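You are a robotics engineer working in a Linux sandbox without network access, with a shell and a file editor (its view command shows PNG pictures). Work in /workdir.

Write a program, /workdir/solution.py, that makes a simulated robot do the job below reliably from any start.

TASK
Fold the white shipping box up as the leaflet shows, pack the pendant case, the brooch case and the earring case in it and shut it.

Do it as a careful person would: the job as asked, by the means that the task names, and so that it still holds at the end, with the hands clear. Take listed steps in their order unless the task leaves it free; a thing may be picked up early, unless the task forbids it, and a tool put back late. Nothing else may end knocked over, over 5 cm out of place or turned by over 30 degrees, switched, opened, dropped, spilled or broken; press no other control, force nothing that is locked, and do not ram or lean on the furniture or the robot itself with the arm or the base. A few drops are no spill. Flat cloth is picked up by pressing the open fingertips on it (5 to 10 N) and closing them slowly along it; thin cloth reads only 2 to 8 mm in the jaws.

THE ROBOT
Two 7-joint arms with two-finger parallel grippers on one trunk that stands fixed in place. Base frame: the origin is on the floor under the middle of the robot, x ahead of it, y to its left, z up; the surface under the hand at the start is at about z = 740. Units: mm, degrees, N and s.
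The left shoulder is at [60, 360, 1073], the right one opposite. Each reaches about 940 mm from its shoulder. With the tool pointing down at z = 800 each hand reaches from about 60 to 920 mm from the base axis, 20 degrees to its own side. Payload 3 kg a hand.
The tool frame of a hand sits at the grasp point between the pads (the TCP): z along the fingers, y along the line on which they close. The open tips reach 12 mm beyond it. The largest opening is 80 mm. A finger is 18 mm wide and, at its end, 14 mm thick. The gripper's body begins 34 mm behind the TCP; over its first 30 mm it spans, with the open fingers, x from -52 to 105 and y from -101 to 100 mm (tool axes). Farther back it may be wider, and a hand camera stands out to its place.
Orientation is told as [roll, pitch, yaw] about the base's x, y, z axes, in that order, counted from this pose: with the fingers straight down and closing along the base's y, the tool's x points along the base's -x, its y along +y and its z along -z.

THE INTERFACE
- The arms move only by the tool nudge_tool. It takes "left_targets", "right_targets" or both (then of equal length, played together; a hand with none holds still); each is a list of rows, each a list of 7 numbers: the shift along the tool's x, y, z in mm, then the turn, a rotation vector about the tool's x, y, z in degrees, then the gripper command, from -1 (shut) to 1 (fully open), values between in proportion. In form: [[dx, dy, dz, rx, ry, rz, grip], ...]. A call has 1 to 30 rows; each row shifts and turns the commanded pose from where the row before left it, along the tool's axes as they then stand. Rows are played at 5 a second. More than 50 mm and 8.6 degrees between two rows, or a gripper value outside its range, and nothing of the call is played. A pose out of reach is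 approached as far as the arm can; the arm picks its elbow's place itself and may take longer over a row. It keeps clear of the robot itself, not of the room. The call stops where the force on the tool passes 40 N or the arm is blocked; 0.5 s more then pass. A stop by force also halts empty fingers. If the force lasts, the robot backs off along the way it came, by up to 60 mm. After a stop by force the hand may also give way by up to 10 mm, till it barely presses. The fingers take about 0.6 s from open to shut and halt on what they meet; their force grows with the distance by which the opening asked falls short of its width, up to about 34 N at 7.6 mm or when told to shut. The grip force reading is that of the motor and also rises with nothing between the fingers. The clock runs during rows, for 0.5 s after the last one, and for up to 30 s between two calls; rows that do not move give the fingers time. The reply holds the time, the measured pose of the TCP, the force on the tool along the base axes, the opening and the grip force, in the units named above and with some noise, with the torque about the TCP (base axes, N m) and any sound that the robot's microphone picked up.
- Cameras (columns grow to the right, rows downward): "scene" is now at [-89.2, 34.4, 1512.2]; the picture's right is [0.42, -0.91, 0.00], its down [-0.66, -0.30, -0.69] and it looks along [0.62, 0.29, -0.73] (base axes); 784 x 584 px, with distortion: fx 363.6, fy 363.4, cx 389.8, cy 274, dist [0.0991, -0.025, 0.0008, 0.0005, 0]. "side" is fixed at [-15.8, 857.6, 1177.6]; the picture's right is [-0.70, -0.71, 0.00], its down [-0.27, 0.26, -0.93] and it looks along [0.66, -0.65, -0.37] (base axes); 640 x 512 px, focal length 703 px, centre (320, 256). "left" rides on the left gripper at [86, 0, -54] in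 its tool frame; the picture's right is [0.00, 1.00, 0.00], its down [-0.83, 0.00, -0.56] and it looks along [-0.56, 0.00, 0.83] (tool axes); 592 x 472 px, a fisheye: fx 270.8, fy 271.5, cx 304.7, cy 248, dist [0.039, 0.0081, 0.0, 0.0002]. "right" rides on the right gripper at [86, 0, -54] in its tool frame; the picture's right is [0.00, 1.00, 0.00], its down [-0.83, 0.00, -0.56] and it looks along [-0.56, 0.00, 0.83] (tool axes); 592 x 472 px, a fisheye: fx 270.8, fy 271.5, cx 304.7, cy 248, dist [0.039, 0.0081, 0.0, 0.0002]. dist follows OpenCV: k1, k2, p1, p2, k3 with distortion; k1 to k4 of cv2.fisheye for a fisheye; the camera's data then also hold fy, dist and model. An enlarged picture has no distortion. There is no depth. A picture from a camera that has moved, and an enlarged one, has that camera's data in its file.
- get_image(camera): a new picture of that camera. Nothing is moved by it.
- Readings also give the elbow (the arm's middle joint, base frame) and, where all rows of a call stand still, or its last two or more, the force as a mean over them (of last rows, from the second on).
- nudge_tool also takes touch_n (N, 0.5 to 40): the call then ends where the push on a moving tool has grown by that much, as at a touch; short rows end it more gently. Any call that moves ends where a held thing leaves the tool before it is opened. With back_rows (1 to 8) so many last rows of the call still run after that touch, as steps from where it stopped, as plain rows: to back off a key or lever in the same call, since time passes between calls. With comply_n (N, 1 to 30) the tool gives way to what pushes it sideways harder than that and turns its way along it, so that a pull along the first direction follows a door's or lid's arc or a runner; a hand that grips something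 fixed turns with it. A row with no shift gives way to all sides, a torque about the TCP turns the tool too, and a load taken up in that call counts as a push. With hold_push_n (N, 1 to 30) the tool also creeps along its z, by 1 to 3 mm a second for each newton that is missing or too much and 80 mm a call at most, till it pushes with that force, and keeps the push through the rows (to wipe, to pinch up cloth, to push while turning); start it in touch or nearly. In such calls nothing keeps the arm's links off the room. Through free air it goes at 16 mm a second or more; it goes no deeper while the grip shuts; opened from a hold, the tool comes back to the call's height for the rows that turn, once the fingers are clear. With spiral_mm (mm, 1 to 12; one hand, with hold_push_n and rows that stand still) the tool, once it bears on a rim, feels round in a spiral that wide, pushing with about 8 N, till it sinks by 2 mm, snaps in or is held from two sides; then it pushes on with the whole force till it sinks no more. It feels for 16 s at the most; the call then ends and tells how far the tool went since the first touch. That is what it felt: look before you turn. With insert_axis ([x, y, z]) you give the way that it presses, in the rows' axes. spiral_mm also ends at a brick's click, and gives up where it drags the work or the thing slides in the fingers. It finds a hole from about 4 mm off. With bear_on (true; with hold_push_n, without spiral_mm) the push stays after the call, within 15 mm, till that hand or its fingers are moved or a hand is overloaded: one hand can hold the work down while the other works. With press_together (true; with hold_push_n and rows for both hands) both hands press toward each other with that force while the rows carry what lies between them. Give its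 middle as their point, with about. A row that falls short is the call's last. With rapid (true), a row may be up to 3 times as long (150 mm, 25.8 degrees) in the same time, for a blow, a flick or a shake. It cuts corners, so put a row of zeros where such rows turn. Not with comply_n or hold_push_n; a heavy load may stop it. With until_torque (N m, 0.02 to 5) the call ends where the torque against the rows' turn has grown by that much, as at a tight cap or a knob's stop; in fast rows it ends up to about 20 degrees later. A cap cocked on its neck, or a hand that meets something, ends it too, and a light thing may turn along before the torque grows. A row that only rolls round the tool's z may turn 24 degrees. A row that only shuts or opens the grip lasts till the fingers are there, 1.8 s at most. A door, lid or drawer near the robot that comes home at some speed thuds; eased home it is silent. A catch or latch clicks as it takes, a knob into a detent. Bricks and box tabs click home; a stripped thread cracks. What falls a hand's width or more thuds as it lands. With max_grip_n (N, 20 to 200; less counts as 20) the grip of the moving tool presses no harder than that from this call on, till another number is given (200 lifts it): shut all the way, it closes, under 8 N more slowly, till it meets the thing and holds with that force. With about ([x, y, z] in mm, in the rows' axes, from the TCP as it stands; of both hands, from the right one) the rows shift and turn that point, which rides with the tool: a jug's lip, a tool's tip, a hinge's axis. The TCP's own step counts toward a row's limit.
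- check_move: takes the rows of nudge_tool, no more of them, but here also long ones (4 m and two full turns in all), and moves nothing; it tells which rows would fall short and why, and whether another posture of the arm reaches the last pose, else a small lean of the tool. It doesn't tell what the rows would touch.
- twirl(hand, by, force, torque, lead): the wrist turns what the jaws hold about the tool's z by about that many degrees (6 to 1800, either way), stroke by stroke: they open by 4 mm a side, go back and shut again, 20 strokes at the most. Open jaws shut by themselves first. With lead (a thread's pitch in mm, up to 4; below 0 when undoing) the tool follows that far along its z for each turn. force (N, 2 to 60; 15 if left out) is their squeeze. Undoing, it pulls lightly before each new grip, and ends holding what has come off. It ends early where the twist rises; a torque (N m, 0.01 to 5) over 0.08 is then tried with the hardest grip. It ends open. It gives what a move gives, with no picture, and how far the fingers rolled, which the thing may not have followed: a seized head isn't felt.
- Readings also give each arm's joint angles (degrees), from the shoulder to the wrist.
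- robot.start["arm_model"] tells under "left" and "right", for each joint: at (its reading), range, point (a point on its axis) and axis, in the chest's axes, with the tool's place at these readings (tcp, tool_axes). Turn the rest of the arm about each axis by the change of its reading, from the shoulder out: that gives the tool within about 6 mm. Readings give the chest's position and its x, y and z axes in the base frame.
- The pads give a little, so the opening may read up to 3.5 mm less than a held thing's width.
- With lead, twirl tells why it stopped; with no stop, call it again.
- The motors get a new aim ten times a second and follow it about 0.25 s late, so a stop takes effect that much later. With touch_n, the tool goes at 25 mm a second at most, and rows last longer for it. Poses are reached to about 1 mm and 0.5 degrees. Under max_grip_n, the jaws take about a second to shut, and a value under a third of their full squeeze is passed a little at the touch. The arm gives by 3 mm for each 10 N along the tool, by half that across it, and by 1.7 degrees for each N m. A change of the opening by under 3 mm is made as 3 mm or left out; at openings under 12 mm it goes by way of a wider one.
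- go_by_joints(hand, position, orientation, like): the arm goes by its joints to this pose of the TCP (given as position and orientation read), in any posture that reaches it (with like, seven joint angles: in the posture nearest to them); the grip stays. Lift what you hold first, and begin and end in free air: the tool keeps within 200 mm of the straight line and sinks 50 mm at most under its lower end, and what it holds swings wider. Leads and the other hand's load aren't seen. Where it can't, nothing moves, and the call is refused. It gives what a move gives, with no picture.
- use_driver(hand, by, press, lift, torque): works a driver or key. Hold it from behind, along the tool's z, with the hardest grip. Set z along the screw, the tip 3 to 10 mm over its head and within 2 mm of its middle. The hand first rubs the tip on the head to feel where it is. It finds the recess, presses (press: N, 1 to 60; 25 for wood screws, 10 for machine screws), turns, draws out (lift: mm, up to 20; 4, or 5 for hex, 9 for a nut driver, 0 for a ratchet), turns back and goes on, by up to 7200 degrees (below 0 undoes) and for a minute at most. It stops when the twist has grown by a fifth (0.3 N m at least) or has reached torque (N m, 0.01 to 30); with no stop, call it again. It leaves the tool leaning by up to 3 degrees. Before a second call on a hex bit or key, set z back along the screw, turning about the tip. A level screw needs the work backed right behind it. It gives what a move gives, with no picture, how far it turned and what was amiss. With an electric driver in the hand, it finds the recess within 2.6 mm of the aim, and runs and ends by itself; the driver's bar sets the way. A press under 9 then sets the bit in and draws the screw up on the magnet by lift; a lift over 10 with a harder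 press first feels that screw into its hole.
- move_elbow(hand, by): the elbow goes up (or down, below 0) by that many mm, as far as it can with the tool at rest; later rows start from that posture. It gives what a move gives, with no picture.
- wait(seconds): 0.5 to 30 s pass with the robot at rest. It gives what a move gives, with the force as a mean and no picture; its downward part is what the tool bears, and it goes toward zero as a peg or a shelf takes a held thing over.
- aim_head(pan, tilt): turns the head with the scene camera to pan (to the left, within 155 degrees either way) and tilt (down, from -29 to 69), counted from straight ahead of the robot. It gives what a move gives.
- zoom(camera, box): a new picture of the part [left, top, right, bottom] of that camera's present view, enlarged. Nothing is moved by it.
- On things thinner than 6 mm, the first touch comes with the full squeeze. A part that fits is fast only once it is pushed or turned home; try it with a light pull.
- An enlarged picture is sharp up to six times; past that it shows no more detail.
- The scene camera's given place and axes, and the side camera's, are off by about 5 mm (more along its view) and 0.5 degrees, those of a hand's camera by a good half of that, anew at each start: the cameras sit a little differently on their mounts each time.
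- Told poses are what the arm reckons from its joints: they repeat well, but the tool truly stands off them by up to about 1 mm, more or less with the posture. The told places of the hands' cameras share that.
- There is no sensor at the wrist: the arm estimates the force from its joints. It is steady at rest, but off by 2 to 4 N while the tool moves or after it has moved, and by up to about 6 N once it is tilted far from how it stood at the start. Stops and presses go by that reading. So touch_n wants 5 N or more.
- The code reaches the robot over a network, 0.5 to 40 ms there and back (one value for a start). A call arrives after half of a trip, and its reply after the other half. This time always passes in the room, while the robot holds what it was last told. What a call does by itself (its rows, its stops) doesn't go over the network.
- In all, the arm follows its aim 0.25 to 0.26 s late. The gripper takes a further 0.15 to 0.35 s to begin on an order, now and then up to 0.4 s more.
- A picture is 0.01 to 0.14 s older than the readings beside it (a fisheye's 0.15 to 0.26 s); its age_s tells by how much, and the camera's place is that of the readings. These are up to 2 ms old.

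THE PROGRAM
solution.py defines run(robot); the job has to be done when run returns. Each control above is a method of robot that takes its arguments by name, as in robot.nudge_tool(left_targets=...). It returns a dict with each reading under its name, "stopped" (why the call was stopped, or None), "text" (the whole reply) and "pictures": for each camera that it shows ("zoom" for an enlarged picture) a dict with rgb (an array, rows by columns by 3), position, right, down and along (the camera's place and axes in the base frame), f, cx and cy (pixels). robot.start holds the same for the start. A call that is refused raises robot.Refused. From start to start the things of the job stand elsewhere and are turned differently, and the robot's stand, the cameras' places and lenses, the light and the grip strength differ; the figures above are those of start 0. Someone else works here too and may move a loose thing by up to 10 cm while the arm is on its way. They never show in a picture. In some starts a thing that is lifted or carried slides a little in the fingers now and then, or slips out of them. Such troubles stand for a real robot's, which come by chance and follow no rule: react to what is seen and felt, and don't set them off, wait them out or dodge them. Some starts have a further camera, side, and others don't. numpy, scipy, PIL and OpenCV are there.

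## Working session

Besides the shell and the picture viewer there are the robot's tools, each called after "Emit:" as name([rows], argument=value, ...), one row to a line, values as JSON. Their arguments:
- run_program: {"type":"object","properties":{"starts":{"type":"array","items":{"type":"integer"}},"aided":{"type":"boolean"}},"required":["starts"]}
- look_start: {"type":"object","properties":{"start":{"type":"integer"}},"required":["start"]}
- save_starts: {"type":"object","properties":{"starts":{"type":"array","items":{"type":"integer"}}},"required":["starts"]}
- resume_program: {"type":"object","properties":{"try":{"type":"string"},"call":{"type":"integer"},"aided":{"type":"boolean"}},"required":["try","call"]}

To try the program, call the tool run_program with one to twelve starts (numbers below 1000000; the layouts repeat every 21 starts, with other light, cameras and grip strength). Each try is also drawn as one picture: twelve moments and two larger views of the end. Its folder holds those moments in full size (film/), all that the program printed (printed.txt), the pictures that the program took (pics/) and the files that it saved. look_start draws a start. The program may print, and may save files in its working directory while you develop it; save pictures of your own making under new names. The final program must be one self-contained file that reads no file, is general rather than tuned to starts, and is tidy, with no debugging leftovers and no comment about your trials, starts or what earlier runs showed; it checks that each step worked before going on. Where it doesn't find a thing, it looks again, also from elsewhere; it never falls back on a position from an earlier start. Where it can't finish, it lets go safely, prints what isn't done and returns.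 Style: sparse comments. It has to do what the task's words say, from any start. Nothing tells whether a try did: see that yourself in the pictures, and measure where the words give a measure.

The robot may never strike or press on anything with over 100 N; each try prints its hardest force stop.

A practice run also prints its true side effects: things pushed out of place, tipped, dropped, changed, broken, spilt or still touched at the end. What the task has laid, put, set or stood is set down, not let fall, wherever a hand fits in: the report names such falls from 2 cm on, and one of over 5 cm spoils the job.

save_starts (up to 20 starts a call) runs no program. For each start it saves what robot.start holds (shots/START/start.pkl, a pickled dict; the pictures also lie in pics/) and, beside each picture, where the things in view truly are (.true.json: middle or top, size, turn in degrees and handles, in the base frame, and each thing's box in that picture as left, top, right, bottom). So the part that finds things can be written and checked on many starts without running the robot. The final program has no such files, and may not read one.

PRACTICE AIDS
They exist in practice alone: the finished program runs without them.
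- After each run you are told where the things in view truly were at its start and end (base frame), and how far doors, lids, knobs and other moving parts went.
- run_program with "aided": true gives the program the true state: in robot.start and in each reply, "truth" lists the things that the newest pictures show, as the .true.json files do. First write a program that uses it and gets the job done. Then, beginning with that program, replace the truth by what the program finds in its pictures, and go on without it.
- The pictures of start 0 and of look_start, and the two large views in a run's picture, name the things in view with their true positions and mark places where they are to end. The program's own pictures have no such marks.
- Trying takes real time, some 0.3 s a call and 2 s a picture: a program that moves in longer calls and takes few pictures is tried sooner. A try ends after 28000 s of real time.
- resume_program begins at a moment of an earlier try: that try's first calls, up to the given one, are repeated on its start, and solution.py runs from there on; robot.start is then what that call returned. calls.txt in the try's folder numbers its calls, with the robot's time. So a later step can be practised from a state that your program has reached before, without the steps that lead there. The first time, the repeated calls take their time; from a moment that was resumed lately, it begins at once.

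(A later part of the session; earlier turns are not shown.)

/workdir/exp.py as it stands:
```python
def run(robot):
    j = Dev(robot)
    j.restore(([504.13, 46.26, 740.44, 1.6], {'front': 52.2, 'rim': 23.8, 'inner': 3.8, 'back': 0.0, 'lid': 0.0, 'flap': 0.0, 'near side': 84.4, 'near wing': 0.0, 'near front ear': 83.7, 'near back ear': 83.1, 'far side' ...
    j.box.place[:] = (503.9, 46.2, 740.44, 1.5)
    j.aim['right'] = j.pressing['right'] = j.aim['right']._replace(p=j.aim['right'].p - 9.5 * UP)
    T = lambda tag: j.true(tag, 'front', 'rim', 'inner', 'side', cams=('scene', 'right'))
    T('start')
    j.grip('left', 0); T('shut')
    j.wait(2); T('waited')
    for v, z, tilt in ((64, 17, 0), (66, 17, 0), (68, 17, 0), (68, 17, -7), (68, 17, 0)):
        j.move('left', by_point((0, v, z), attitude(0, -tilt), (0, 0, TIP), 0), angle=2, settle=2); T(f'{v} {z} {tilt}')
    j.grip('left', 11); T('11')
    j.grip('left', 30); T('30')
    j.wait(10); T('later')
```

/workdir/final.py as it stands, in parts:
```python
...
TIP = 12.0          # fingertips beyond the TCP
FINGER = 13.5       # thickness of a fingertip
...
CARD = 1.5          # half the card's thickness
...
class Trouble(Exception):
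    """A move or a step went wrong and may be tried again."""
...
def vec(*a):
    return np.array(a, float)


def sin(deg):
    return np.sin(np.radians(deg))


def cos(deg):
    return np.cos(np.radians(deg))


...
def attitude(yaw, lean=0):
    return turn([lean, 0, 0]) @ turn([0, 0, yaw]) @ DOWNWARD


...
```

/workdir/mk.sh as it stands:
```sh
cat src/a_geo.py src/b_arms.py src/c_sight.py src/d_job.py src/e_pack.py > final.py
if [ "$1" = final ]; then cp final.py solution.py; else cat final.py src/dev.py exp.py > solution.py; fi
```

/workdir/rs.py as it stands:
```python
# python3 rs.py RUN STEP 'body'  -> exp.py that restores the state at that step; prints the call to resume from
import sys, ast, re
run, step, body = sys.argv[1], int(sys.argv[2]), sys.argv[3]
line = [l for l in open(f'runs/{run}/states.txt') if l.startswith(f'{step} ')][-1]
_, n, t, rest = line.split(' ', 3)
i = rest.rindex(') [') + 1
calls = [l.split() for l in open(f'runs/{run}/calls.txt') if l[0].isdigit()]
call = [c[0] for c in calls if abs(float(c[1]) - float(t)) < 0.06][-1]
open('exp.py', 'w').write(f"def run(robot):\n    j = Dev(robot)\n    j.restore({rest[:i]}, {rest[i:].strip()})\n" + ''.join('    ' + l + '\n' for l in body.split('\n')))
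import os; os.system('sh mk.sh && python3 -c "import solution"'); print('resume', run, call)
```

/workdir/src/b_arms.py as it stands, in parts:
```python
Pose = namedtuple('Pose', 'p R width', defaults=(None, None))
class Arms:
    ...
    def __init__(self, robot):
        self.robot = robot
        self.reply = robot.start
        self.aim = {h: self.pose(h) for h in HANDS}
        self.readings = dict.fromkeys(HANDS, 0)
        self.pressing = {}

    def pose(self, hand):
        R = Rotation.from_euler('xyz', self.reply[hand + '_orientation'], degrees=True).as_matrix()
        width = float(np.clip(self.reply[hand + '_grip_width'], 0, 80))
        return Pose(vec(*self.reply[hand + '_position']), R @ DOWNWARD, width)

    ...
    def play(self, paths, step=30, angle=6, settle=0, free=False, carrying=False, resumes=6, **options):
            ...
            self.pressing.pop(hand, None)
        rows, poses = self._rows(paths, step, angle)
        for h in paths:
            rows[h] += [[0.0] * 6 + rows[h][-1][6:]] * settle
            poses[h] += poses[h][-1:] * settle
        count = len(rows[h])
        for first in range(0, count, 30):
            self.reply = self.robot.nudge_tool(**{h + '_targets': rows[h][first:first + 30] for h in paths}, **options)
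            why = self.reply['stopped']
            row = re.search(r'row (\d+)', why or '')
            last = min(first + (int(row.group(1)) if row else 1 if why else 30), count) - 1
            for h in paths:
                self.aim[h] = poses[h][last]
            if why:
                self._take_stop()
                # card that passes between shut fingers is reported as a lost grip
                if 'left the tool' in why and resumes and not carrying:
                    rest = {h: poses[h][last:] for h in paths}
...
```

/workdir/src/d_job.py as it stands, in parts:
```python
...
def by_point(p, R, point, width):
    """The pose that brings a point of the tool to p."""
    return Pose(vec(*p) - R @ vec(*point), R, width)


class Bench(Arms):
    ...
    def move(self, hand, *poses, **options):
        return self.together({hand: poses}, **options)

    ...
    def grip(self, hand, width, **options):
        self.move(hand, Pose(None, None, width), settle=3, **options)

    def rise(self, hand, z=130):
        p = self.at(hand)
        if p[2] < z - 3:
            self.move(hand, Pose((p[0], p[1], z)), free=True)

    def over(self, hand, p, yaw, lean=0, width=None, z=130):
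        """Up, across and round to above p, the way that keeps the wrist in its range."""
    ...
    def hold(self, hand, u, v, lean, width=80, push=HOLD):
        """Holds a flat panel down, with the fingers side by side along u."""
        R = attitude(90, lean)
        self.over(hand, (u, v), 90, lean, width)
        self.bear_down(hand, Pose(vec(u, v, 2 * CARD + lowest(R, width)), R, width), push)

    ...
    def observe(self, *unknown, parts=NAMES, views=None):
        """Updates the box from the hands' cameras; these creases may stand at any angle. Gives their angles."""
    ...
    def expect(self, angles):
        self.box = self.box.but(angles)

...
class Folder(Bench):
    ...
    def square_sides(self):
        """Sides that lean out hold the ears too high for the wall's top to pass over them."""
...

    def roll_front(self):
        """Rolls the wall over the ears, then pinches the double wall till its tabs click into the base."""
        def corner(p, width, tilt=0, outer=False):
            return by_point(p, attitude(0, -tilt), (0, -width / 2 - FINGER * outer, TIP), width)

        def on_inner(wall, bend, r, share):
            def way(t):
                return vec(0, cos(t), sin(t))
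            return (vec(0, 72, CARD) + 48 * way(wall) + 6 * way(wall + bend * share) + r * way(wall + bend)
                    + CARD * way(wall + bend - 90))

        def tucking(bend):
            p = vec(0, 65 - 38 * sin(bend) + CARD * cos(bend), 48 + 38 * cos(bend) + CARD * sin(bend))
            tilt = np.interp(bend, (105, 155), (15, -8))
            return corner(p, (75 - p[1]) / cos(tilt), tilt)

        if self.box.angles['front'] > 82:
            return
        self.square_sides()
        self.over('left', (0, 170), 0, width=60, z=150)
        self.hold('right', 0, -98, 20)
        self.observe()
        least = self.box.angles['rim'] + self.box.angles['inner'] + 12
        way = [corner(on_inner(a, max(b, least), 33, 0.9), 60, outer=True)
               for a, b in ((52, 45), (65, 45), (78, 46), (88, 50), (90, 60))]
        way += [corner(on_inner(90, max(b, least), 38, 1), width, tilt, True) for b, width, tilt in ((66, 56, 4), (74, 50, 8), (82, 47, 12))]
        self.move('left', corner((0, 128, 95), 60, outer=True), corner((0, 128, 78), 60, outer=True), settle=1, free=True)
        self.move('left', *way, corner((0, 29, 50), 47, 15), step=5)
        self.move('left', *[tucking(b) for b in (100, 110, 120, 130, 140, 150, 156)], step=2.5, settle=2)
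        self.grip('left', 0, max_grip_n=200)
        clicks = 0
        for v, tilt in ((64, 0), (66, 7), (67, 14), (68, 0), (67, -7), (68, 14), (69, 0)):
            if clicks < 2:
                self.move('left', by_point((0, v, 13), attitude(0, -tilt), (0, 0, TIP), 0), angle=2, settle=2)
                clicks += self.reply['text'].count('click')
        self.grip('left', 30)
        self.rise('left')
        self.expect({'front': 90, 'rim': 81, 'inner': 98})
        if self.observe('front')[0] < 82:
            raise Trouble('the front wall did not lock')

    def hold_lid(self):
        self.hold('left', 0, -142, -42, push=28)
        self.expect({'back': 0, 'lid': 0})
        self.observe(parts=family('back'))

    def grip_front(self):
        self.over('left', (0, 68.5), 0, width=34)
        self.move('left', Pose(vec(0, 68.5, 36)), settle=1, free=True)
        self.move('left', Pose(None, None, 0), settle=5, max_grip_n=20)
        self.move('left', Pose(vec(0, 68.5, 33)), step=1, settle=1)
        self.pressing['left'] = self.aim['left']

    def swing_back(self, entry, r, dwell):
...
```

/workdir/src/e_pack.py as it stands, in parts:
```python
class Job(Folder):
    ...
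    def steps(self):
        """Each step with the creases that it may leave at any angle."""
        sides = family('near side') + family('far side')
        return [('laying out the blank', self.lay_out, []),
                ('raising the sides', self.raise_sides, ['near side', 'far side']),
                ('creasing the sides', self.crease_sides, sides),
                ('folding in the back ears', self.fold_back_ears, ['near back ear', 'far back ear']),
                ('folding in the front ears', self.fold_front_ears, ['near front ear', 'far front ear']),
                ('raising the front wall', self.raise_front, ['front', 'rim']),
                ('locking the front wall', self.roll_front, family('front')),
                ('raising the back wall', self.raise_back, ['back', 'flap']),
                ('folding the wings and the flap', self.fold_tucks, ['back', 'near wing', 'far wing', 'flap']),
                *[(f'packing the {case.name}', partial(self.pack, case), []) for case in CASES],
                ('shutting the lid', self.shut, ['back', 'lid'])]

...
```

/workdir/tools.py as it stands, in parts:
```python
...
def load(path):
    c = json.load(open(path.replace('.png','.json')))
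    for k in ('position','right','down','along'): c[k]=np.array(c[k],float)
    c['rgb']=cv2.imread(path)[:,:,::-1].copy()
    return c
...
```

Emit:
resume_program(try="062_start19", call=249, aided=true)

```text
start 19: the program crashed; ended at 459 s after 9 calls; force stops 0; side effects: order box front is still touched; order box inner is still touched; order box back is still touched; picture: runs/063_start19/film.png
truly, at the start (base frame, mm): white shipping box middle [670.0, 120.0, 741.0], turned -180.0 degrees; pendant case middle [677.0, 381.0, 756.0], turned 92.0 degrees; white shipping box inside top [670.0, 118.0, 743.0], turned -180.0 degrees; brooch case middle [593.0, 370.0, 756.0], turned 97.0 degrees; earring case middle [510.0, 360.0, 756.0], turned 102.0 degrees; white shipping box back wall middle [670.0, 24.0, 741.0], turned to -0.0 degrees (shut 90.0, open 0.0); white shipping box lid middle [670.0, -67.0, 741.0], turned to 0.0 degrees (shut 90.0, open 0.0); white shipping box left back ear middle [790.0, 24.0, 741.0], turned to 0.0 degrees (shut 90.0, open 0.0); white shipping box right back ear middle [550.0, 24.0, 741.0], turned to 0.0 degrees (shut 90.0, open 0.0); white shipping box left lid wing middle [780.0, -70.0, 741.0], turned to 0.0 degrees (shut 90.0, open 0.0); white shipping box right lid wing middle [560.0, -70.0, 741.0], turned to 0.0 degrees (shut 90.0, open 0.0); white shipping box left side middle [791.0, 120.0, 741.0], turned to 0.0 degrees (shut 90.0, open 0.0); white shipping box right side middle [549.0, 120.0, 741.0], turned to 0.0 degrees (shut 90.0, open 0.0); white shipping box lid flap middle [670.0, -153.0, 741.0], turned to 0.0 degrees (shut 90.0, open 0.0); box leaflet middle [930.0, 60.0, 873.0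], turned -90.0 degrees; white shipping box front wall middle [670.0, 215.0, 741.0], turned to -0.0 degrees (shut 90.0, open 0.0)
truly, at the end (base frame, mm): white shipping box middle [505.0, 46.0, 741.0], turned -179.0 degrees; pendant case middle [677.0, 381.0, 756.0], turned 92.0 degrees; white shipping box inside top [505.0, 45.0, 743.0], turned -179.0 degrees; brooch case middle [593.0, 370.0, 756.0], turned 97.0 degrees; earring case middle [510.0, 360.0, 756.0], turned 102.0 degrees; white shipping box inner wall middle [504.0, 104.0, 767.0], turned to 75.0 degrees (shut 90.0, open 0.0); white shipping box front wall middle [503.0, 118.0, 766.0], turned to 90.0 degrees (shut 90.0, open 0.0); white shipping box back wall middle [508.0, -49.0, 741.0], turned to -0.0 degrees (shut 90.0, open 0.0); white shipping box wall top middle [503.0, 114.0, 790.0], turned to 86.6 degrees (shut 90.0, open 0.0); white shipping box right front ear middle [437.0, 113.0, 765.0], turned to 89.6 degrees (shut 90.0, open 0.0); white shipping box left front ear middle [571.0, 116.0, 766.0], turned to 89.6 degrees (shut 90.0, open 0.0); white shipping box right back ear middle [438.0, -27.0, 765.0], turned to 82.1 degrees (shut 90.0, open 0.0); white shipping box left back ear middle [577.0, -24.0, 766.0], turned to 80.9 degrees (shut 90.0, open 0.0); white shipping box lid middle [510.0, -140.0, 742.0], turned to 0.1 degrees (shut 90.0, open 0.0); white shipping box right side middle [409.0, 44.0, 766.0], turned to 91.6 degrees (shut 90.0, open 0.0); white shipping box left side middle [602.0, 49.0, 766.0], turned to 89.4 degrees (shut 90.0, open 0.0)
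truly, parts that move: white shipping box back wall turns from 90 (shut) to 0 (open) degrees: -0 at the start, -1.3 to -0 on the way, -0 at the end; white shipping box lid turns from 90 (shut) to 0 (open) degrees: 0 at the start, 0 to 2 on the way, 0.1 at the end; white shipping box left back ear turns from 90 (shut) to 0 (open) degrees: 0 at the start, -24.2 to 137.4 on the way, 80.9 at the end; white shipping box right back ear turns from 90 (shut) to 0 (open) degrees: 0 at the start, -68.1 to 139.1 on the way, 82.1 at the end; white shipping box left lid wing turns from 90 (shut) to 0 (open) degrees: 0 at the start, 0 to 0.1 on the way, 0.1 at the end; white shipping box right lid wing turns from 90 (shut) to 0 (open) degrees: 0 at the start, 0 to 0.1 on the way, 0.1 at the end; white shipping box left side turns from 90 (shut) to 0 (open) degrees: 0 at the start, 0 to 146.4 on the way, 89.4 at the end; white shipping box right side turns from 90 (shut) to 0 (open) degrees: 0 at the start, 0 to 159.2 on the way, 91.6 at the end
  # 453 start [ 0.7 60.5 30.6] [-0.  0.  7.] w25.6 g6  ffe=90.0 fs=90.5 fr=90.5 in=57.9 nfe=90.0 ns=91.6 ri=98.0
  # 454 shut [ 0.7 60.9 30.7] [-1.  2.  7.] w24.6 g19  ffe=90.0 fs=90.5 fr=90.5 in=63.1 nfe=90.0 ns=91.6 ri=94.3
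  # 457 waited [ 0.6 61.1 30.8] [-2.  3.  8.] w24.1 g18  ffe=90.0 fs=90.5 fr=90.5 in=65.6 nfe=90.0 ns=91.6 ri=92.5
Traceback (most recent call last):
  File "solution.py", line 1340, in run
    j.move('left', by_point((0, v, z), attitude(0, -tilt), (0, 0, TIP), 0), angle=2, settle=2); T(f'{v} {z} {tilt}')
    ~~~~~~^^^^^^^^^^^^^^^^^^^^^^^^^^^^^^^^^^^^^^^^^^^^^^^^^^^^^^^^^^^^^^^^^^^^^^^^^^^^^^^^^^^^
  File "solution.py", line 571, in move
    return self.together({hand: poses}, **options)
           ~~~~~~~~~~~~~^^^^^^^^^^^^^^^^^^^^^^^^^^
  File "solution.py", line 568, in together
    return self.play({h: [in_base(*pose) for pose in poses] for h, poses in paths.items()}, **options)
           ~~~~~~~~~^^^^^^^^^^^^^^^^^^^^^^^^^^^^^^^^^^^^^^^^^^^^^^^^^^^^^^^^^^^^^^^^^^^^^^^^^^^^^^^^^^
  File "solution.py", line 147, in play
    self.reply = self.robot.nudge_tool(**{h + '_targets': rows[h][first:first + 30] for h in paths}, **options)
                 ~~~~~~~~~~~~~~~~~~~~~^^^^^^^^^^^^^^^^^^^^^^^^^^^^^^^^^^^^^^^^^^^^^^^^^^^^^^^^^^^^^^^^^^^^^^^^^
  File "solution.py", line 1263, in call
    open('log.txt', 'a').write(re.sub(r' +', ' ', f"{s.n} {r['t']:.1f} {who[0]}:{rows or name} {txt} {(r['stopped'] or '')[:75]} {' '.join(heard)}").replace('[ ', '[').replace('. ', ' ').replace('.]', ']') + '\n')
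                                                                        ~~~^^^
IndexError: list index out of range
```

```bash
cd /workdir; sed -i "s/{who\[0\]}:/{(who or ['run'])[0]}:/" src/dev.py; sh mk.sh; python3 - <<'E'
import pickle,glob
for f in sorted(glob.glob('shots/*/start.pkl'))[:3]:
    s=pickle.load(open(f,'rb')); print(f,[k for k in s], s['text'][:600])
    break
E
grep -l "grip" runs/*/printed.txt | head; grep -h -o " g[0-9.]* " runs/0[0-5]*/printed.txt | sort | uniq -c | sort -rn | head
```

```text
shots/0/start.pkl ['stopped', 'text', 't', 'left_position', 'left_orientation', 'left_contact_force', 'left_wrist_torque', 'left_grip_width', 'left_grip_force', 'left_joint angles', 'left_elbow', 'right_position', 'right_orientation', 'right_contact_force', 'right_wrist_torque', 'right_grip_width', 'right_grip_force', 'right_joint angles', 'right_elbow', 'chest position', 'chest axes', 'head pan, tilt', 'pictures', 'arm_model'] t: 0.0
left_position: [436.5, 442.2, 1035.2]
left_orientation: [0.0, 0.0, 0.0]
left_contact_force: [0.0, 0.0, 0.0]
left_wrist_torque: [0.0, 0.0, 0.0]
left_grip_width: 80.0
left_grip_force: 0.2
left_joint angles: [-14.6, -26.2, 2.3, 150.8, 1.2, 55.3, -13.3]
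left_elbow: [-2.1, 339.9, 1393.0]
right_position: [544.9, -6.6, 1024.9]
right_orientation: [0.0, 0.0, 0.1]
right_contact_force: [0.0, 0.0, 0.0]
right_wrist_torque: [0.0, 0.0, 0.0]
right_grip_width: 80.0
right_grip_force: 0.2
right_joint angles: [31.0, 11.3, 5.3, 110.9, -1.3, 57.8, 36.9]
right_elbow: [178.1, -280.2, 1367.0]
chest position: [-
runs/003_start0/printed.txt
runs/005_start0/printed.txt
runs/019_start0/printed.txt
runs/020_start0/printed.txt
runs/021_start0/printed.txt
runs/022_start0/printed.txt
runs/025_start0/printed.txt
runs/031_start0/printed.txt
runs/039_start0/printed.txt
runs/043_start0/printed.txt
```

Emit:
resume_program(try="062_start19", call=249, aided=true)

```text
start 19: the program ran to its end; ended at 480 s after 32 calls; force stops 0; side effects: order box inner is still touched; order box back is still touched; picture: runs/064_start19/film.png
truly, at the start (base frame, mm): white shipping box middle [670.0, 120.0, 741.0], turned -180.0 degrees; pendant case middle [677.0, 381.0, 756.0], turned 92.0 degrees; white shipping box inside top [670.0, 118.0, 743.0], turned -180.0 degrees; brooch case middle [593.0, 370.0, 756.0], turned 97.0 degrees; earring case middle [510.0, 360.0, 756.0], turned 102.0 degrees; white shipping box back wall middle [670.0, 24.0, 741.0], turned to -0.0 degrees (shut 90.0, open 0.0); white shipping box lid middle [670.0, -67.0, 741.0], turned to 0.0 degrees (shut 90.0, open 0.0); white shipping box left back ear middle [790.0, 24.0, 741.0], turned to 0.0 degrees (shut 90.0, open 0.0); white shipping box right back ear middle [550.0, 24.0, 741.0], turned to 0.0 degrees (shut 90.0, open 0.0); white shipping box left lid wing middle [780.0, -70.0, 741.0], turned to 0.0 degrees (shut 90.0, open 0.0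); white shipping box right lid wing middle [560.0, -70.0, 741.0], turned to 0.0 degrees (shut 90.0, open 0.0); white shipping box left side middle [791.0, 120.0, 741.0], turned to 0.0 degrees (shut 90.0, open 0.0); white shipping box right side middle [549.0, 120.0, 741.0], turned to 0.0 degrees (shut 90.0, open 0.0); white shipping box lid flap middle [670.0, -153.0, 741.0], turned to 0.0 degrees (shut 90.0, open 0.0); box leaflet middle [930.0, 60.0, 873.0], turned -90.0 degrees; white shipping box front wall middle [670.0, 215.0, 741.0], turned to -0.0 degrees (shut 90.0, open 0.0)
truly, at the end (base frame, mm): white shipping box middle [505.0, 47.0, 741.0], turned -179.0 degrees; pendant case middle [677.0, 381.0, 756.0], turned 92.0 degrees; white shipping box inside top [505.0, 45.0, 743.0], turned -179.0 degrees; brooch case middle [593.0, 370.0, 756.0], turned 97.0 degrees; earring case middle [510.0, 360.0, 756.0], turned 102.0 degrees; white shipping box inner wall middle [504.0, 103.0, 771.0], turned to 84.9 degrees (shut 90.0, open 0.0); white shipping box front wall middle [503.0, 119.0, 766.0], turned to 87.7 degrees (shut 90.0, open 0.0); white shipping box back wall middle [508.0, -49.0, 741.0], turned to -0.0 degrees (shut 90.0, open 0.0); white shipping box wall top middle [503.0, 117.0, 791.0], turned to 71.6 degrees (shut 90.0, open 0.0); white shipping box right front ear middle [437.0, 113.0, 765.0], turned to 89.5 degrees (shut 90.0, open 0.0); white shipping box left front ear middle [571.0, 117.0, 766.0], turned to 89.4 degrees (shut 90.0, open 0.0); white shipping box right back ear middle [438.0, -27.0, 765.0], turned to 82.1 degrees (shut 90.0, open 0.0); white shipping box left back ear middle [577.0, -24.0, 766.0], turned to 80.9 degrees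 (shut 90.0, open 0.0); white shipping box lid middle [510.0, -140.0, 742.0], turned to 0.1 degrees (shut 90.0, open 0.0); white shipping box right side middle [409.0, 44.0, 766.0], turned to 91.6 degrees (shut 90.0, open 0.0); white shipping box left side middle [602.0, 49.0, 766.0], turned to 88.8 degrees (shut 90.0, open 0.0)
truly, parts that move: white shipping box back wall turns from 90 (shut) to 0 (open) degrees: -0 at the start, -0 to 0.4 on the way, -0 at the end; white shipping box lid turns from 90 (shut) to 0 (open) degrees: 0 at the start, 0 to 0.1 on the way, 0.1 at the end; white shipping box left back ear turns from 90 (shut) to 0 (open) degrees: 0 at the start, 0 to 80.9 on the way, 80.9 at the end; white shipping box right back ear turns from 90 (shut) to 0 (open) degrees: 0 at the start, 0 to 82.1 on the way, 82.1 at the end; white shipping box left lid wing turns from 90 (shut) to 0 (open) degrees: 0 at the start, 0 to 0.1 on the way, 0.1 at the end; white shipping box right lid wing turns from 90 (shut) to 0 (open) degrees: 0 at the start, 0 to 0.1 on the way, 0.1 at the end; white shipping box left side turns from 90 (shut) to 0 (open) degrees: 0 at the start, 0 to 90.5 on the way, 88.8 at the end; white shipping box right side turns from 90 (shut) to 0 (open) degrees: 0 at the start, 0 to 91.6 on the way, 91.6 at the end
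  # 453 start [ 0.7 60.5 30.6] [-0.  0.  7.] w25.6 g6  fs=90.5 fr=90.5 in=57.9 ns=91.6 ri=98.0
  # 454 shut [ 0.7 60.9 30.7] [-1.  2.  7.] w24.6 g19  fs=90.5 fr=90.5 in=63.1 ns=91.6 ri=94.3
  # 457 waited [ 0.5 61.3 30.8] [-2.  3.  8.] w24.1 g18  fs=90.5 fr=90.5 in=65.6 ns=91.6 ri=92.5
  # 459 64 17 0 [ 0.7 63.2 30.4] [-1.  3. 10.] w19.3 g18  fs=89.2 fr=89.9 in=76.4 ns=91.6 ri=85.7
  # 460 66 17 0 [ 0.3 63.9 30.3] [ 0. -1.  8.] w18.9 g17  fs=89.1 fr=89.2 in=77.4 ns=91.6 ri=85.7
  # 461 68 17 0 [ 0.3 64.4 30.3] [ 2. -3.  7.] w18.7 g16  fs=88.9 fr=88.6 in=77.7 ns=91.6 ri=86.1
  # 463 68 17 -7 [ 0.6 63.2 31.4] [-0. -4.  9.] w19.9 g18  fs=88.9 fr=90.5 in=83.5 ns=91.6 ri=80.6
  # 465 68 17 0 [ 0.5 65.9 31.2] [-1.  0. 11.] w13.7 g18  fs=88.6 fr=90.3 in=99.6 ns=91.6 ri=71.5
  # 467 11 [ 0.5 66.8 32.3] [ 3.  3. -1.] w12.6 g4  fs=88.6 fr=89.4 in=103.2 ns=91.6 ri=70.8
  # 469 30 [ 0.1 65.6 32.3] [-0. -2.  1.] w30.0 g2  ffe=89.4 fs=88.7 fr=87.7 in=84.9 nfe=89.5 ns=91.6 ri=71.6
  # 480 later [ 0.3 65.6 32.4] [ 0. -2.  1.] w30.0 g1  ffe=89.4 fs=88.8 fr=87.7 in=84.9 nfe=89.5 ns=91.6 ri=71.6
```

```bash
cd /workdir; grep -h "grip" runs/0{03,05,19,20,21,22,25,31,39,43}_start0/printed.txt | cut -c1-170 | head -20; cat runs/064_start19/log.txt | cut -c1-150 | head -20
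```

```text
left_grip_width: 80.0
left_grip_force: 0.2
right_grip_width: 80.0
right_grip_force: 0.1
dict_keys(['stopped', 'text', 't', 'left_position', 'left_orientation', 'left_contact_force', 'left_wrist_torque', 'left_grip_width', 'left_grip_force', 'left_joint angle
left_grip_width: 80.0
left_grip_force: 0.2
right_grip_width: 80.0
right_grip_force: 0.1
left_grip_width: 80.0
left_grip_force: 0.0
right_grip_width: 79.8
right_grip_force: 0.0
left_grip_width: 80.0
left_grip_force: 0.1
right_grip_width: 0.0
right_grip_force: 26.5
93.9 grip r p[618.8   0.5 783.8] e[ 0.3 -0.5 -0.3] 0.3 F[ 1.1 -1.5 -0.7] w0.0 
   # gripped ([503.0, -7.0, 742.0], 4.0, 0) ls=9
119.3 grip r p[388.  -14.9 783.2] e[ 0.4  0.2 -0.9] 0.2 F[-1.4  1.2  0.2] w0.0 
3 454.4 grip:4 L[0.7 60.9 30.7]F[-1 2 7]w24.6g19 r[0.8 -99.1 16.7]F[-6 -4 26]w80.0g0 
6 456.9 wait:wait l[0.5 61.3 30.8]F[-2 3 8]w24.1g18 r[0.8 -99.1 16.7]F[-6 -4 26]w80.0g0 
9 458.7 run:6 L[0.7 63.2 30.4]F[-1 3 10]w19.3g18 r[0.8 -99.1 16.7]F[-6 -4 26]w80.0g0 
12 459.9 run:3 L[0.3 63.9 30.3]F[0 -1 8]w18.9g17 r[0.8 -99.1 16.7]F[-6 -4 26]w80.0g0 
15 461.0 run:3 L[0.3 64.4 30.3]F[2 -3 7]w18.7g16 r[0.8 -99 16.7]F[-6 -4 26]w80.0g0 
18 462.8 run:6 L[0.6 63.2 31.4]F[-0 -4 9]w19.9g18 r[0.9 -99 16.7]F[-6 -4 26]w80.0g0 
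21 465.1 run:6 L[0.5 65.9 31.2]F[-1 0 11]w13.7g18 r[0.9 -98.9 16.7]F[-5 -4 26]w80.0g0 
24 467.3 grip:4 L[0.5 66.8 32.3]F[3 3 -1]w12.6g4 r[0.9 -98.9 16.7]F[-6 -4 26]w80.0g0 
27 469.0 grip:4 L[0.1 65.6 32.3]F[-0 -2 1]w30.0g2 r[0.9 -98.9 16.7]F[-6 -4 26]w80.0g0 
30 479.6 wait:wait l[0.3 65.6 32.4]F[0 -2 1]w30.0g1 r[1 -98.8 16.7]F[-6 -4 26]w80.0g0 
```

```bash
cd /workdir; python3 rs.py 062_start19 6 "j.box.place[:] = (503.9, 46.2, 740.44, 1.5)
j.aim['right'] = j.pressing['right'] = j.aim['right']._replace(p=j.aim['right'].p - 9.5 * UP)
j.aim['left'] = j.aim['left']._replace(p=j.aim['left'].p - 2.5 * UP)
T = lambda tag: j.true(tag, 'front', 'rim', 'inner', cams=('scene', 'right'))
j.move('left', by_point((0, 47.5, 10), attitude(0, 8), (0, -15, TIP), 30), step=2.5, settle=2); T('low')
j.grip('left', 0); T('shut')
for v, z, tilt in ((68, 12, -8), (73, 12, -8), (73, 12, 3), (74, 12, -8), (74, 12, 3), (74, 12, -8), (74, 12, 3), (74, 10, -8)):
    j.move('left', by_point((0, v, z), attitude(0, -tilt), (0, 0, TIP), 0), step=2.5, angle=2.5, settle=2); T(f'{v} {z} {tilt}')
j.move('left', by_point((0, 69, 12), attitude(0), (0, 0, TIP), 0), step=2.5, angle=2.5, settle=2); T('back')
j.grip('left', 30); T('30')"
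```

```text
resume 062_start19 214
```

Emit:
resume_program(try="062_start19", call=249, aided=true)

```text
start 19: the program ran to its end; ended at 475 s after 36 calls; force stops 0; side effects: order box back is still touched; picture: runs/065_start19/film.png
truly, at the start (base frame, mm): white shipping box middle [670.0, 120.0, 741.0], turned -180.0 degrees; pendant case middle [677.0, 381.0, 756.0], turned 92.0 degrees; white shipping box inside top [670.0, 118.0, 743.0], turned -180.0 degrees; brooch case middle [593.0, 370.0, 756.0], turned 97.0 degrees; earring case middle [510.0, 360.0, 756.0], turned 102.0 degrees; white shipping box back wall middle [670.0, 24.0, 741.0], turned to -0.0 degrees (shut 90.0, open 0.0); white shipping box lid middle [670.0, -67.0, 741.0], turned to 0.0 degrees (shut 90.0, open 0.0); white shipping box left back ear middle [790.0, 24.0, 741.0], turned to 0.0 degrees (shut 90.0, open 0.0); white shipping box right back ear middle [550.0, 24.0, 741.0], turned to 0.0 degrees (shut 90.0, open 0.0); white shipping box left lid wing middle [780.0, -70.0, 741.0], turned to 0.0 degrees (shut 90.0, open 0.0); white shipping box right lid wing middle [560.0, -70.0, 741.0], turned to 0.0 degrees (shut 90.0, open 0.0); white shipping box left side middle [791.0, 120.0, 741.0], turned to 0.0 degrees (shut 90.0, open 0.0); white shipping box right side middle [549.0, 120.0, 741.0], turned to 0.0 degrees (shut 90.0, open 0.0); white shipping box lid flap middle [670.0, -153.0, 741.0], turned to 0.0 degrees (shut 90.0, open 0.0); box leaflet middle [930.0, 60.0, 873.0], turned -90.0 degrees; white shipping box front wall middle [670.0, 215.0, 741.0], turned to -0.0 degrees (shut 90.0, open 0.0)
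truly, at the end (base frame, mm): white shipping box middle [505.0, 49.0, 741.0], turned -178.0 degrees; pendant case middle [677.0, 381.0, 756.0], turned 92.0 degrees; white shipping box inside top [505.0, 47.0, 743.0], turned -178.0 degrees; brooch case middle [593.0, 370.0, 756.0], turned 97.0 degrees; earring case middle [510.0, 360.0, 756.0], turned 102.0 degrees; white shipping box front wall middle [502.0, 121.0, 766.0], turned to 89.5 degrees (shut 90.0, open 0.0); white shipping box inner wall middle [503.0, 114.0, 767.0], turned to 99.3 degrees (shut 90.0, open 0.0); white shipping box back wall middle [508.0, -47.0, 741.0], turned to -0.0 degrees (shut 90.0, open 0.0); white shipping box wall top middle [503.0, 117.0, 790.0], turned to 79.7 degrees (shut 90.0, open 0.0); white shipping box left back ear middle [577.0, -21.0, 765.0], turned to 80.9 degrees (shut 90.0, open 0.0); white shipping box right back ear middle [438.0, -25.0, 765.0], turned to 82.1 degrees (shut 90.0, open 0.0); white shipping box lid middle [511.0, -137.0, 742.0], turned to 0.1 degrees (shut 90.0, open 0.0); white shipping box right side middle [409.0, 46.0, 766.0], turned to 91.6 degrees (shut 90.0, open 0.0); white shipping box left side middle [601.0, 52.0, 766.0], turned to 90.3 degrees (shut 90.0, open 0.0); white shipping box left lid wing middle [621.0, -137.0, 742.0], turned to 0.1 degrees (shut 90.0, open 0.0); white shipping box right lid wing middle [401.0, -144.0, 742.0], turned to 0.1 degrees (shut 90.0, open 0.0)
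truly, parts that move: white shipping box back wall turns from 90 (shut) to 0 (open) degrees: -0 at the start, -0 to 0.5 on the way, -0 at the end; white shipping box lid turns from 90 (shut) to 0 (open) degrees: 0 at the start, 0 to 0.1 on the way, 0.1 at the end; white shipping box left back ear turns from 90 (shut) to 0 (open) degrees: 0 at the start, 0 to 80.9 on the way, 80.9 at the end; white shipping box right back ear turns from 90 (shut) to 0 (open) degrees: 0 at the start, 0 to 82.1 on the way, 82.1 at the end; white shipping box left lid wing turns from 90 (shut) to 0 (open) degrees: 0 at the start, 0 to 0.1 on the way, 0.1 at the end; white shipping box right lid wing turns from 90 (shut) to 0 (open) degrees: 0 at the start, 0 to 0.1 on the way, 0.1 at the end; white shipping box left side turns from 90 (shut) to 0 (open) degrees: 0 at the start, 0 to 90.5 on the way, 90.3 at the end; white shipping box right side turns from 90 (shut) to 0 (open) degrees: 0 at the start, 0 to 91.6 on the way, 91.6 at the end
  # 454 low [ 0.1 59.4 24.5] [-0. -1.  3.] w29.8 g0  fr=90.3 in=58.1 ri=98.0
  # 456 shut [ 0.1 64.8 25.2] [-2. 11.  8.] w16.8 g20  fr=90.5 in=102.1 ri=70.0
  # 457 68 12 -8 [-0.1 67.6 25.4] [-2.  4.  5.] w11.1 g21  fr=90.5 in=109.7 ri=70.4
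  # 459 73 12 -8 [-0.1 67.8 25.4] [ 0. -5.  2.] w10.9 g21  fr=90.4 in=109.7 ri=70.4
  # 461 73 12 3 [-0.6 69.7 24.7] [ 3. -8.  1.] w9.4 g21  fr=89.9 in=109.6 ri=70.5
  # 463 74 12 -8 [-0.5 69.4 25.2] [ 1. -6.  1.] w10.7 g21 CLICKCLICK fr=90.5 in=100.8 ri=79.7
  # 465 74 12 3 [-0.9 70.6 23.7] [  1. -11.   1.] w9.4 g21  fr=89.6 in=100.8 ri=79.6
  # 467 74 12 -8 [-0.7 70.2 25.5] [-1. -1.  3.] w10.9 g21  fr=90.5 in=100.6 ri=79.9
  # 469 74 12 3 [-0.9 70.6 23.7] [ 2. -9. -2.] w9.4 g22  fr=89.6 in=100.6 ri=79.8
  # 471 74 10 -8 [-0.9 70.3 23.8] [ 0. -3.  2.] w10.9 g21  fr=90.5 in=100.5 ri=80.0
  # 472 back [-0.8 70.5 23.5] [-1.  4.  2.] w9.4 g21  fr=90.2 in=100.5 ri=79.9
  # 474 30 [-1.1 70.7 24. ] [-0.  0.  1.] w30.4 g0  fr=89.5 in=99.3 ri=79.7
```

```bash
cd /workdir; python3 - <<'E'
s=open('src/d_job.py').read()
a=s.index("    def roll_front(self):"); b=s.index("    def hold_lid(self):")
new='''    def roll_front(self):
        """Rolls the wall over the ears with one finger's back, then swings its inner half down between the jaws."""
        def corner(p, width, tilt=0, outer=False):
            return by_point(p, attitude(0, -tilt), (0, -width / 2 - FINGER * outer, TIP), width)

        def on_inner(wall, bend, r, share):
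            def way(t):
                return vec(0, cos(t), sin(t))
            return (vec(0, 72, CARD) + 48 * way(wall) + 6 * way(wall + bend * share) + r * way(wall + bend)
                    + CARD * way(wall + bend - 90))

        def tucking(bend):
            p = vec(0, 65 - 38 * sin(bend) + CARD * cos(bend), 48 + 38 * cos(bend) + CARD * sin(bend))
            tilt = np.interp(bend, (105, 155), (15, -8))
            return corner(p, (75 - p[1]) / cos(tilt), tilt)

        self.over('left', (0, 170), 0, width=60, z=150)
        self.hold('right', 0, -98, 20)
        self.observe()
        if self.box.angles['front'] < 80:
            least = min(self.box.angles['rim'] + self.box.angles['inner'] + 12, 82)
            way = [corner(on_inner(a, max(b, least), 33, 0.9), 60, outer=True)
                   for a, b in ((52, 45), (65, 45), (78, 46), (88, 50), (90, 60))]
            way += [corner(on_inner(90, max(b, least), 38, 1), width, tilt, True)
                    for b, width, tilt in ((66, 56, 4), (74, 50, 8), (82, 47, 12))]
            self.move('left', *[corner((0, 128, z), 60, outer=True) for z in (95, 78)], settle=1, free=True)
            self.move('left', *way, corner((0, 29, 50), 47, 15), step=5)
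        else:
            self.move('left', corner((0, 29, 110), 47, 15), free=True)
            self.move('left', corner((0, 29, 50), 47, 15), step=5)
        self.move('left', *[tucking(b) for b in (100, 110, 120, 130, 140, 150, 156)], step=2.5)
        self.expect({'front': 90, 'rim': 80, 'inner': 99})

    def lock_front(self):
        """Pinches the double wall low down and rocks the jaws till both tabs click into the base."""
        def pinching(v, z, lean, width=0):
            return by_point((0, v, z), attitude(0, lean), (0, 0, TIP), width)

        if self.clicks >= 2:
            return
        if self.box.angles['front'] < 80:
            self.square_sides()
        self.roll_front()
        for pull in (70, 72, 74):
            self.move('left', pinching(62, 12, 8, 30), step=2.5, settle=1)
            self.grip('left', 0)
            self.move('left', pinching(68, 12, 8), step=2.5, settle=1)
            for lean in (-3, 8, -5, 9, -7, 10):
                self.move('left', pinching(pull, 12, lean), step=2.5, angle=2.5, settle=2)
                if self.clicks >= 2:
                    self.move('left', pinching(68.5, 13, 0), step=2.5, angle=2.5)
                    self.grip('left', 30)
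                    self.rise('left')
                    return self.observe()
            self.move('left', pinching(67, 13, 8), step=2.5)
            self.grip('left', 30)
        raise Trouble('the tabs did not click home')

'''
s=s[:a]+new+s[b:]
s=s.replace("""        self.move('left', Pose(None, None, 0), settle=5, max_grip_n=20)
        self.move('left', Pose(vec(0, 68.5, 33)), step=1, settle=1)""","""        self.move('left', Pose(None, None, 0), settle=5, max_grip_n=20)
        if not 6 < self.pose('left').width < 13:
            raise Trouble('the front wall is not in the jaws')
        self.move('left', Pose(vec(0, 68.5, 33)), step=1, settle=1)""")
open('src/d_job.py','w').write(s)
s=open('src/e_pack.py').read()
s=s.replace("('locking the front wall', self.roll_front,","('locking the front wall', self.lock_front,")
open('src/e_pack.py','w').write(s)
s=open('src/b_arms.py').read()
s=s.replace("        self.pressing = {}\n","        self.pressing = {}\n        self.clicks = 0\n")
s=s.replace("            why = self.reply['stopped']\n","            self.clicks += self.reply['text'].count('click')\n            why = self.reply['stopped']\n")
open('src/b_arms.py','w').write(s)
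E
python3 rs.py 062_start19 6 "j.do(6)"
```

```text
resume 062_start19 214
```

Emit:
resume_program(try="062_start19", call=214, aided=true)

```text
start 19: the program ran to its end; ended at 547 s after 90 calls; force stops 0; side effects: order box front is still touched; order box inner is still touched; picture: runs/066_start19/film.png
truly, at the start (base frame, mm): white shipping box middle [670.0, 120.0, 741.0], turned -180.0 degrees; pendant case middle [677.0, 381.0, 756.0], turned 92.0 degrees; white shipping box inside top [670.0, 118.0, 743.0], turned -180.0 degrees; brooch case middle [593.0, 370.0, 756.0], turned 97.0 degrees; earring case middle [510.0, 360.0, 756.0], turned 102.0 degrees; white shipping box back wall middle [670.0, 24.0, 741.0], turned to -0.0 degrees (shut 90.0, open 0.0); white shipping box lid middle [670.0, -67.0, 741.0], turned to 0.0 degrees (shut 90.0, open 0.0); white shipping box left back ear middle [790.0, 24.0, 741.0], turned to 0.0 degrees (shut 90.0, open 0.0); white shipping box right back ear middle [550.0, 24.0, 741.0], turned to 0.0 degrees (shut 90.0, open 0.0); white shipping box left lid wing middle [780.0, -70.0, 741.0], turned to 0.0 degrees (shut 90.0, open 0.0); white shipping box right lid wing middle [560.0, -70.0, 741.0], turned to 0.0 degrees (shut 90.0, open 0.0); white shipping box left side middle [791.0, 120.0, 741.0], turned to 0.0 degrees (shut 90.0, open 0.0); white shipping box right side middle [549.0, 120.0, 741.0], turned to 0.0 degrees (shut 90.0, open 0.0); white shipping box lid flap middle [670.0, -153.0, 741.0], turned to 0.0 degrees (shut 90.0, open 0.0); box leaflet middle [930.0, 60.0, 873.0], turned -90.0 degrees; white shipping box front wall middle [670.0, 215.0, 741.0],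 turned to -0.0 degrees (shut 90.0, open 0.0)
truly, at the end (base frame, mm): white shipping box middle [507.0, 46.0, 742.0], turned -178.0 degrees; pendant case middle [677.0, 381.0, 756.0], turned 92.0 degrees; white shipping box inside top [507.0, 44.0, 743.0], turned -178.0 degrees; brooch case middle [593.0, 370.0, 756.0], turned 97.0 degrees; earring case middle [510.0, 360.0, 756.0], turned 102.0 degrees; white shipping box inner wall middle [505.0, 111.0, 767.0], turned to 100.8 degrees (shut 90.0, open 0.0); white shipping box front wall middle [505.0, 117.0, 766.0], turned to 89.6 degrees (shut 90.0, open 0.0); white shipping box wall top middle [505.0, 114.0, 790.0], turned to 79.6 degrees (shut 90.0, open 0.0); white shipping box right front ear middle [438.0, 112.0, 765.0], turned to 89.6 degrees (shut 90.0, open 0.0); white shipping box left front ear middle [572.0, 116.0, 766.0], turned to 89.6 degrees (shut 90.0, open 0.0); white shipping box right side middle [410.0, 43.0, 766.0], turned to 90.5 degrees (shut 90.0, open 0.0); white shipping box left side middle [603.0, 48.0, 766.0], turned to 90.0 degrees (shut 90.0, open 0.0); white shipping box right back ear middle [439.0, -28.0, 765.0], turned to 82.2 degrees (shut 90.0, open 0.0); white shipping box left back ear middle [578.0, -25.0, 765.0], turned to 80.9 degrees (shut 90.0, open 0.0); white shipping box back wall middle [509.0, -50.0, 742.0], turned to 0.0 degrees (shut 90.0, open 0.0); white shipping box right lid wing middle [401.0, -144.0, 759.0], turned to 0.1 degrees (shut 90.0, open 0.0)
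truly, parts that move: white shipping box back wall turns from 90 (shut) to 0 (open) degrees: -0 at the start, -0.7 to 0.3 on the way, 0 at the end; white shipping box lid turns from 90 (shut) to 0 (open) degrees: 0 at the start, 0 to 14.8 on the way, 14.8 at the end; white shipping box left back ear turns from 90 (shut) to 0 (open) degrees: 0 at the start, -24.2 to 137.4 on the way, 80.9 at the end; white shipping box right back ear turns from 90 (shut) to 0 (open) degrees: 0 at the start, -68.1 to 139.1 on the way, 82.2 at the end; white shipping box left lid wing turns from 90 (shut) to 0 (open) degrees: 0 at the start, 0 to 0.1 on the way, 0.1 at the end; white shipping box right lid wing turns from 90 (shut) to 0 (open) degrees: 0 at the start, 0 to 0.1 on the way, 0.1 at the end; white shipping box left side turns from 90 (shut) to 0 (open) degrees: 0 at the start, 0 to 146.4 on the way, 90 at the end; white shipping box right side turns from 90 (shut) to 0 (open) degrees: 0 at the start, 0 to 159.2 on the way, 90.5 at the end
== 6 locking the front wall t=390.3
  402 o2 [504.2  45.8   1.4] e[ 0.2 -0.2  0.4] 181/275
  440 o4 [504.3  45.9   1.5] e[-0.7 -0.1  0.5] 213/343
  467 o6 [504.3  45.9   1.7] e[-0.7 -1.1 -0.3] 141/294 fr=83/90 ffe=84/90
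== 7 raising the back wall t=467.4
  480 o8 [504.   45.7   1.5] e[-1.  -0.3  0.5] 195/200
  507 o10 [504.7  45.7   1.3] e[-1.3 -0.3  0.3] 181/189 fl=36/35
  540 o12 [505.2  46.3   1.6] e[-0.8  0.3 -0.4] 208/412 ri=73/80 ba=10 li=0/15 fl=40/35
TROUBLE 546.5 a pose is out of reach
```

```bash
cd /workdir; grep -n "lock_front\|roll_front\|grip" runs/066_start19/log.txt | cut -d: -f2- | cut -c1-150; tail -16 runs/066_start19/log.txt | cut -c1-170; grep -n "def raise_back\|def lay_lid\|def swing\|def lid_down\|def back" -A16 old/fold.py | head -70
```

```text
31 441.7 roll_front:4 L[0.1 171.4 90.4]F[-0 -1 1]w60.1g0 r[-0.6 -98 16.8]F[-8 -3 25]w80.0g0 
32 448.0 roll_front:29 L[-0.8 53.5 57.6]F[-1 2 2]w46.2g0 r[-0.5 -98 16.8]F[-7 -2 24]w80.0g0 
33 451.9 roll_front:15 L[0.3 60.7 32 ]F[0 2 1]w25.6g5 r[-0.3 -98.4 17.3]F[-1 -0 3]w79.8g0 stopped in row 15 (left hand): the held thing left the tool;
35 454.1 roll_front:2 L[0.8 60.5 31.1]F[-2 4 7]w25.6g5 r[-0.3 -98.3 16.8]F[-8 -2 27]w79.8g0 
36 455.2 lock_front:3 L[0.3 58.9 25.2]F[-0 -2 4]w30.4g1 r[-0.2 -98.3 16.8]F[-8 -2 28]w79.8g0 
37 456.9 grip:4 L[0.3 64.1 25.6]F[-2 9 9]w18.3g21 r[-0.2 -98.4 16.8]F[-8 -2 27]w79.8g0 
38 458.2 lock_front:4 L[0.3 67.8 26.1]F[-1 3 6]w10.9g21 r[-0.1 -98.5 16.8]F[-8 -5 28]w79.8g0 
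39 460.2 lock_front:7 L[0.3 68.7 25.1]F[-1 -8 2]w9.7g21 r[0.4 -97.7 16.7]F[-7 -3 27]w79.8g0 
40 462.1 lock_front:7 L[0.4 68.5 25.3]F[2 -0 3]w10.7g21 r[0.5 -97.5 16.7]F[-6 -3 27]w79.8g0 heard: click, click
41 463.4 lock_front:4 L[0.4 69 24.4]F[1 1 0]w9.4g21 r[0.5 -97.5 16.7]F[-7 -4 26]w79.8g0 
42 465.1 grip:4 L[-0.1 68.9 25.8]F[2 1 -0]w30.4g0 r[0.5 -97.5 16.7]F[-7 -3 27]w79.8g0 
73 513.2 grip_front:5 L[0.1 68.3 36.6]F[-0 1 1]w34.0g0 r[-56.6 -311.9 109.7]F[-1 -0 0]w0.0g15 
74 515.3 grip_front:6 L[0 68.3 36.3]F[-1 1 1]w9.4g21 r[-56.6 -311.9 109.7]F[-1 -0 0]w0.0g15 
75 516.8 grip_front:5 L[0.2 68.1 36.3]F[-3 3 8]w9.4g21 r[-56.7 -311.9 109.7]F[-1 -0 0]w0.0g15 
72 511.7 over:13 L[0.2 68.5 130 ]F[-0 -0 0]w34.0g0 r[-56.6 -311.9 109.6]F[-1 -1 1]w0.0g15 
73 513.2 grip_front:5 L[0.1 68.3 36.6]F[-0 1 1]w34.0g0 r[-56.6 -311.9 109.7]F[-1 -0 0]w0.0g15 
74 515.3 grip_front:6 L[0 68.3 36.3]F[-1 1 1]w9.4g21 r[-56.6 -311.9 109.7]F[-1 -0 0]w0.0g15 
75 516.8 grip_front:5 L[0.2 68.1 36.3]F[-3 3 8]w9.4g21 r[-56.7 -311.9 109.7]F[-1 -0 0]w0.0g15 
76 520.7 over:13 l[0.3 68.1 36.3]F[-3 2 8]w9.4g21 R[0.5 -316.6 109.6]F[-1 0 0]w0.0g15 
77 521.5 tuck_elbow:move_elbow l[0.3 68.1 36.3]F[-3 3 8]w9.4g21 r[0.5 -316.6 109.7]F[-2 0 0]w0.0g15 
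78 523.0 swing_back:5 l[0.3 68.1 36.3]F[-3 3 7]w9.4g21 R[-0.5 -317.2 16 ]F[-2 -1 1]w0.0g15 
79 525.8 swing_back:11 l[0.4 68.2 36.3]F[-2 3 7]w9.4g20 R[-0.5 -280.7 44.8]F[-2 -1 0]w0.0g15 
80 531.9 swing_back:28 l[0.7 67.9 36.3]F[-3 2 7]w9.4g21 R[-0.2 -66.4 200.7]F[-2 0 -0]w0.0g15 
81 532.9 wait:wait l[0.7 67.9 36.3]F[-2 2 7]w9.4g21 r[-0.2 -66.5 200.8]F[-2 -0 -0]w0.0g16 
82 539.2 swing_back:29 l[0.7 67.9 36.3]F[-2 2 7]w9.4g21 R[-0 -299.5 132.6]F[-1 1 1]w0.0g16 
83 540.2 wait:wait l[0.7 67.9 36.3]F[-2 2 7]w9.4g21 r[0.2 -299.3 132.5]F[-1 1 0]w0.0g15 
86 541.8 rise:3 l[0.5 67.3 36.3]F[-2 2 7]w9.4g21 R[-2.1 -300.9 220.5]F[-2 -0 0]w0.0g15 
87 544.9 over:13 l[0.5 67.3 36.3]F[-1 2 6]w9.4g21 R[-112.1 -130 219.7]F[0 -0 2]w0.0g15 
88 545.6 lay_lid:4 l[0.5 67.3 36.3]F[-2 3 7]w9.4g21 R[-111.9 -130.2 213 ]F[0 0 1]w0.0g15 
89 546.5 _take_stop:2 L[0.5 67.3 36.2]F[-3 2 14]w9.4g21 r[-112.3 -130 212.3]F[-0 -1 1]w0.0g15 
302:    def raise_back(s, h='right'):
303-        R = rot('x', 45) @ rpy(0, 0, -90)
304-        def K(v, z, x=9): return (V(0, v, z) - R @ V(x, 0, TIP), R, 0)
305-        def arc(t, r=198): return K(-72 - r*cos(t), 1.5 + r*sin(t))
306-        s.over(h, K(-300, 0)[0], -90, rot('x', 45), 0, z=110)
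307-        s.path(h, [K(-300, 14.5)], settle=1, free=True)
308-        s.path(h, [K(-275, 14.5), arc(7, 200), arc(12)], step=6, tag='in'); s.locate('in')
309-        s.path(h, [arc(t) for t in np.arange(15, 50, 3)], step=12, tag='up'); s.locate('up')
310-        s.path(h, [arc(t) for t in np.arange(50, 102, 3)], step=12, tag='up'); s.locate('up', at=(0, -70, 80))
311-        s.path(h, [arc(t) for t in np.arange(95, 35, -6)] + [K(-270, 130)], step=20); s.locate('rest')
312-    def lay_back(s, h='right'):
313-        def arc(t, r=125): return (V(-112, -72 - r*cos(t) + 13.5, 3 + r*sin(t) + TIP), None, None)
314-        s.rise(h, 220)
315-        s.over(h, arc(55)[0], 0, w=0, z=220)
316-        s.path(h, [arc(55)], free=True)
317-        s.path(h, [arc(t) for t in np.arange(50, 1, -4)], step=10, tag='down'); s.locate('down')
318-        s.b.wait(2)
```

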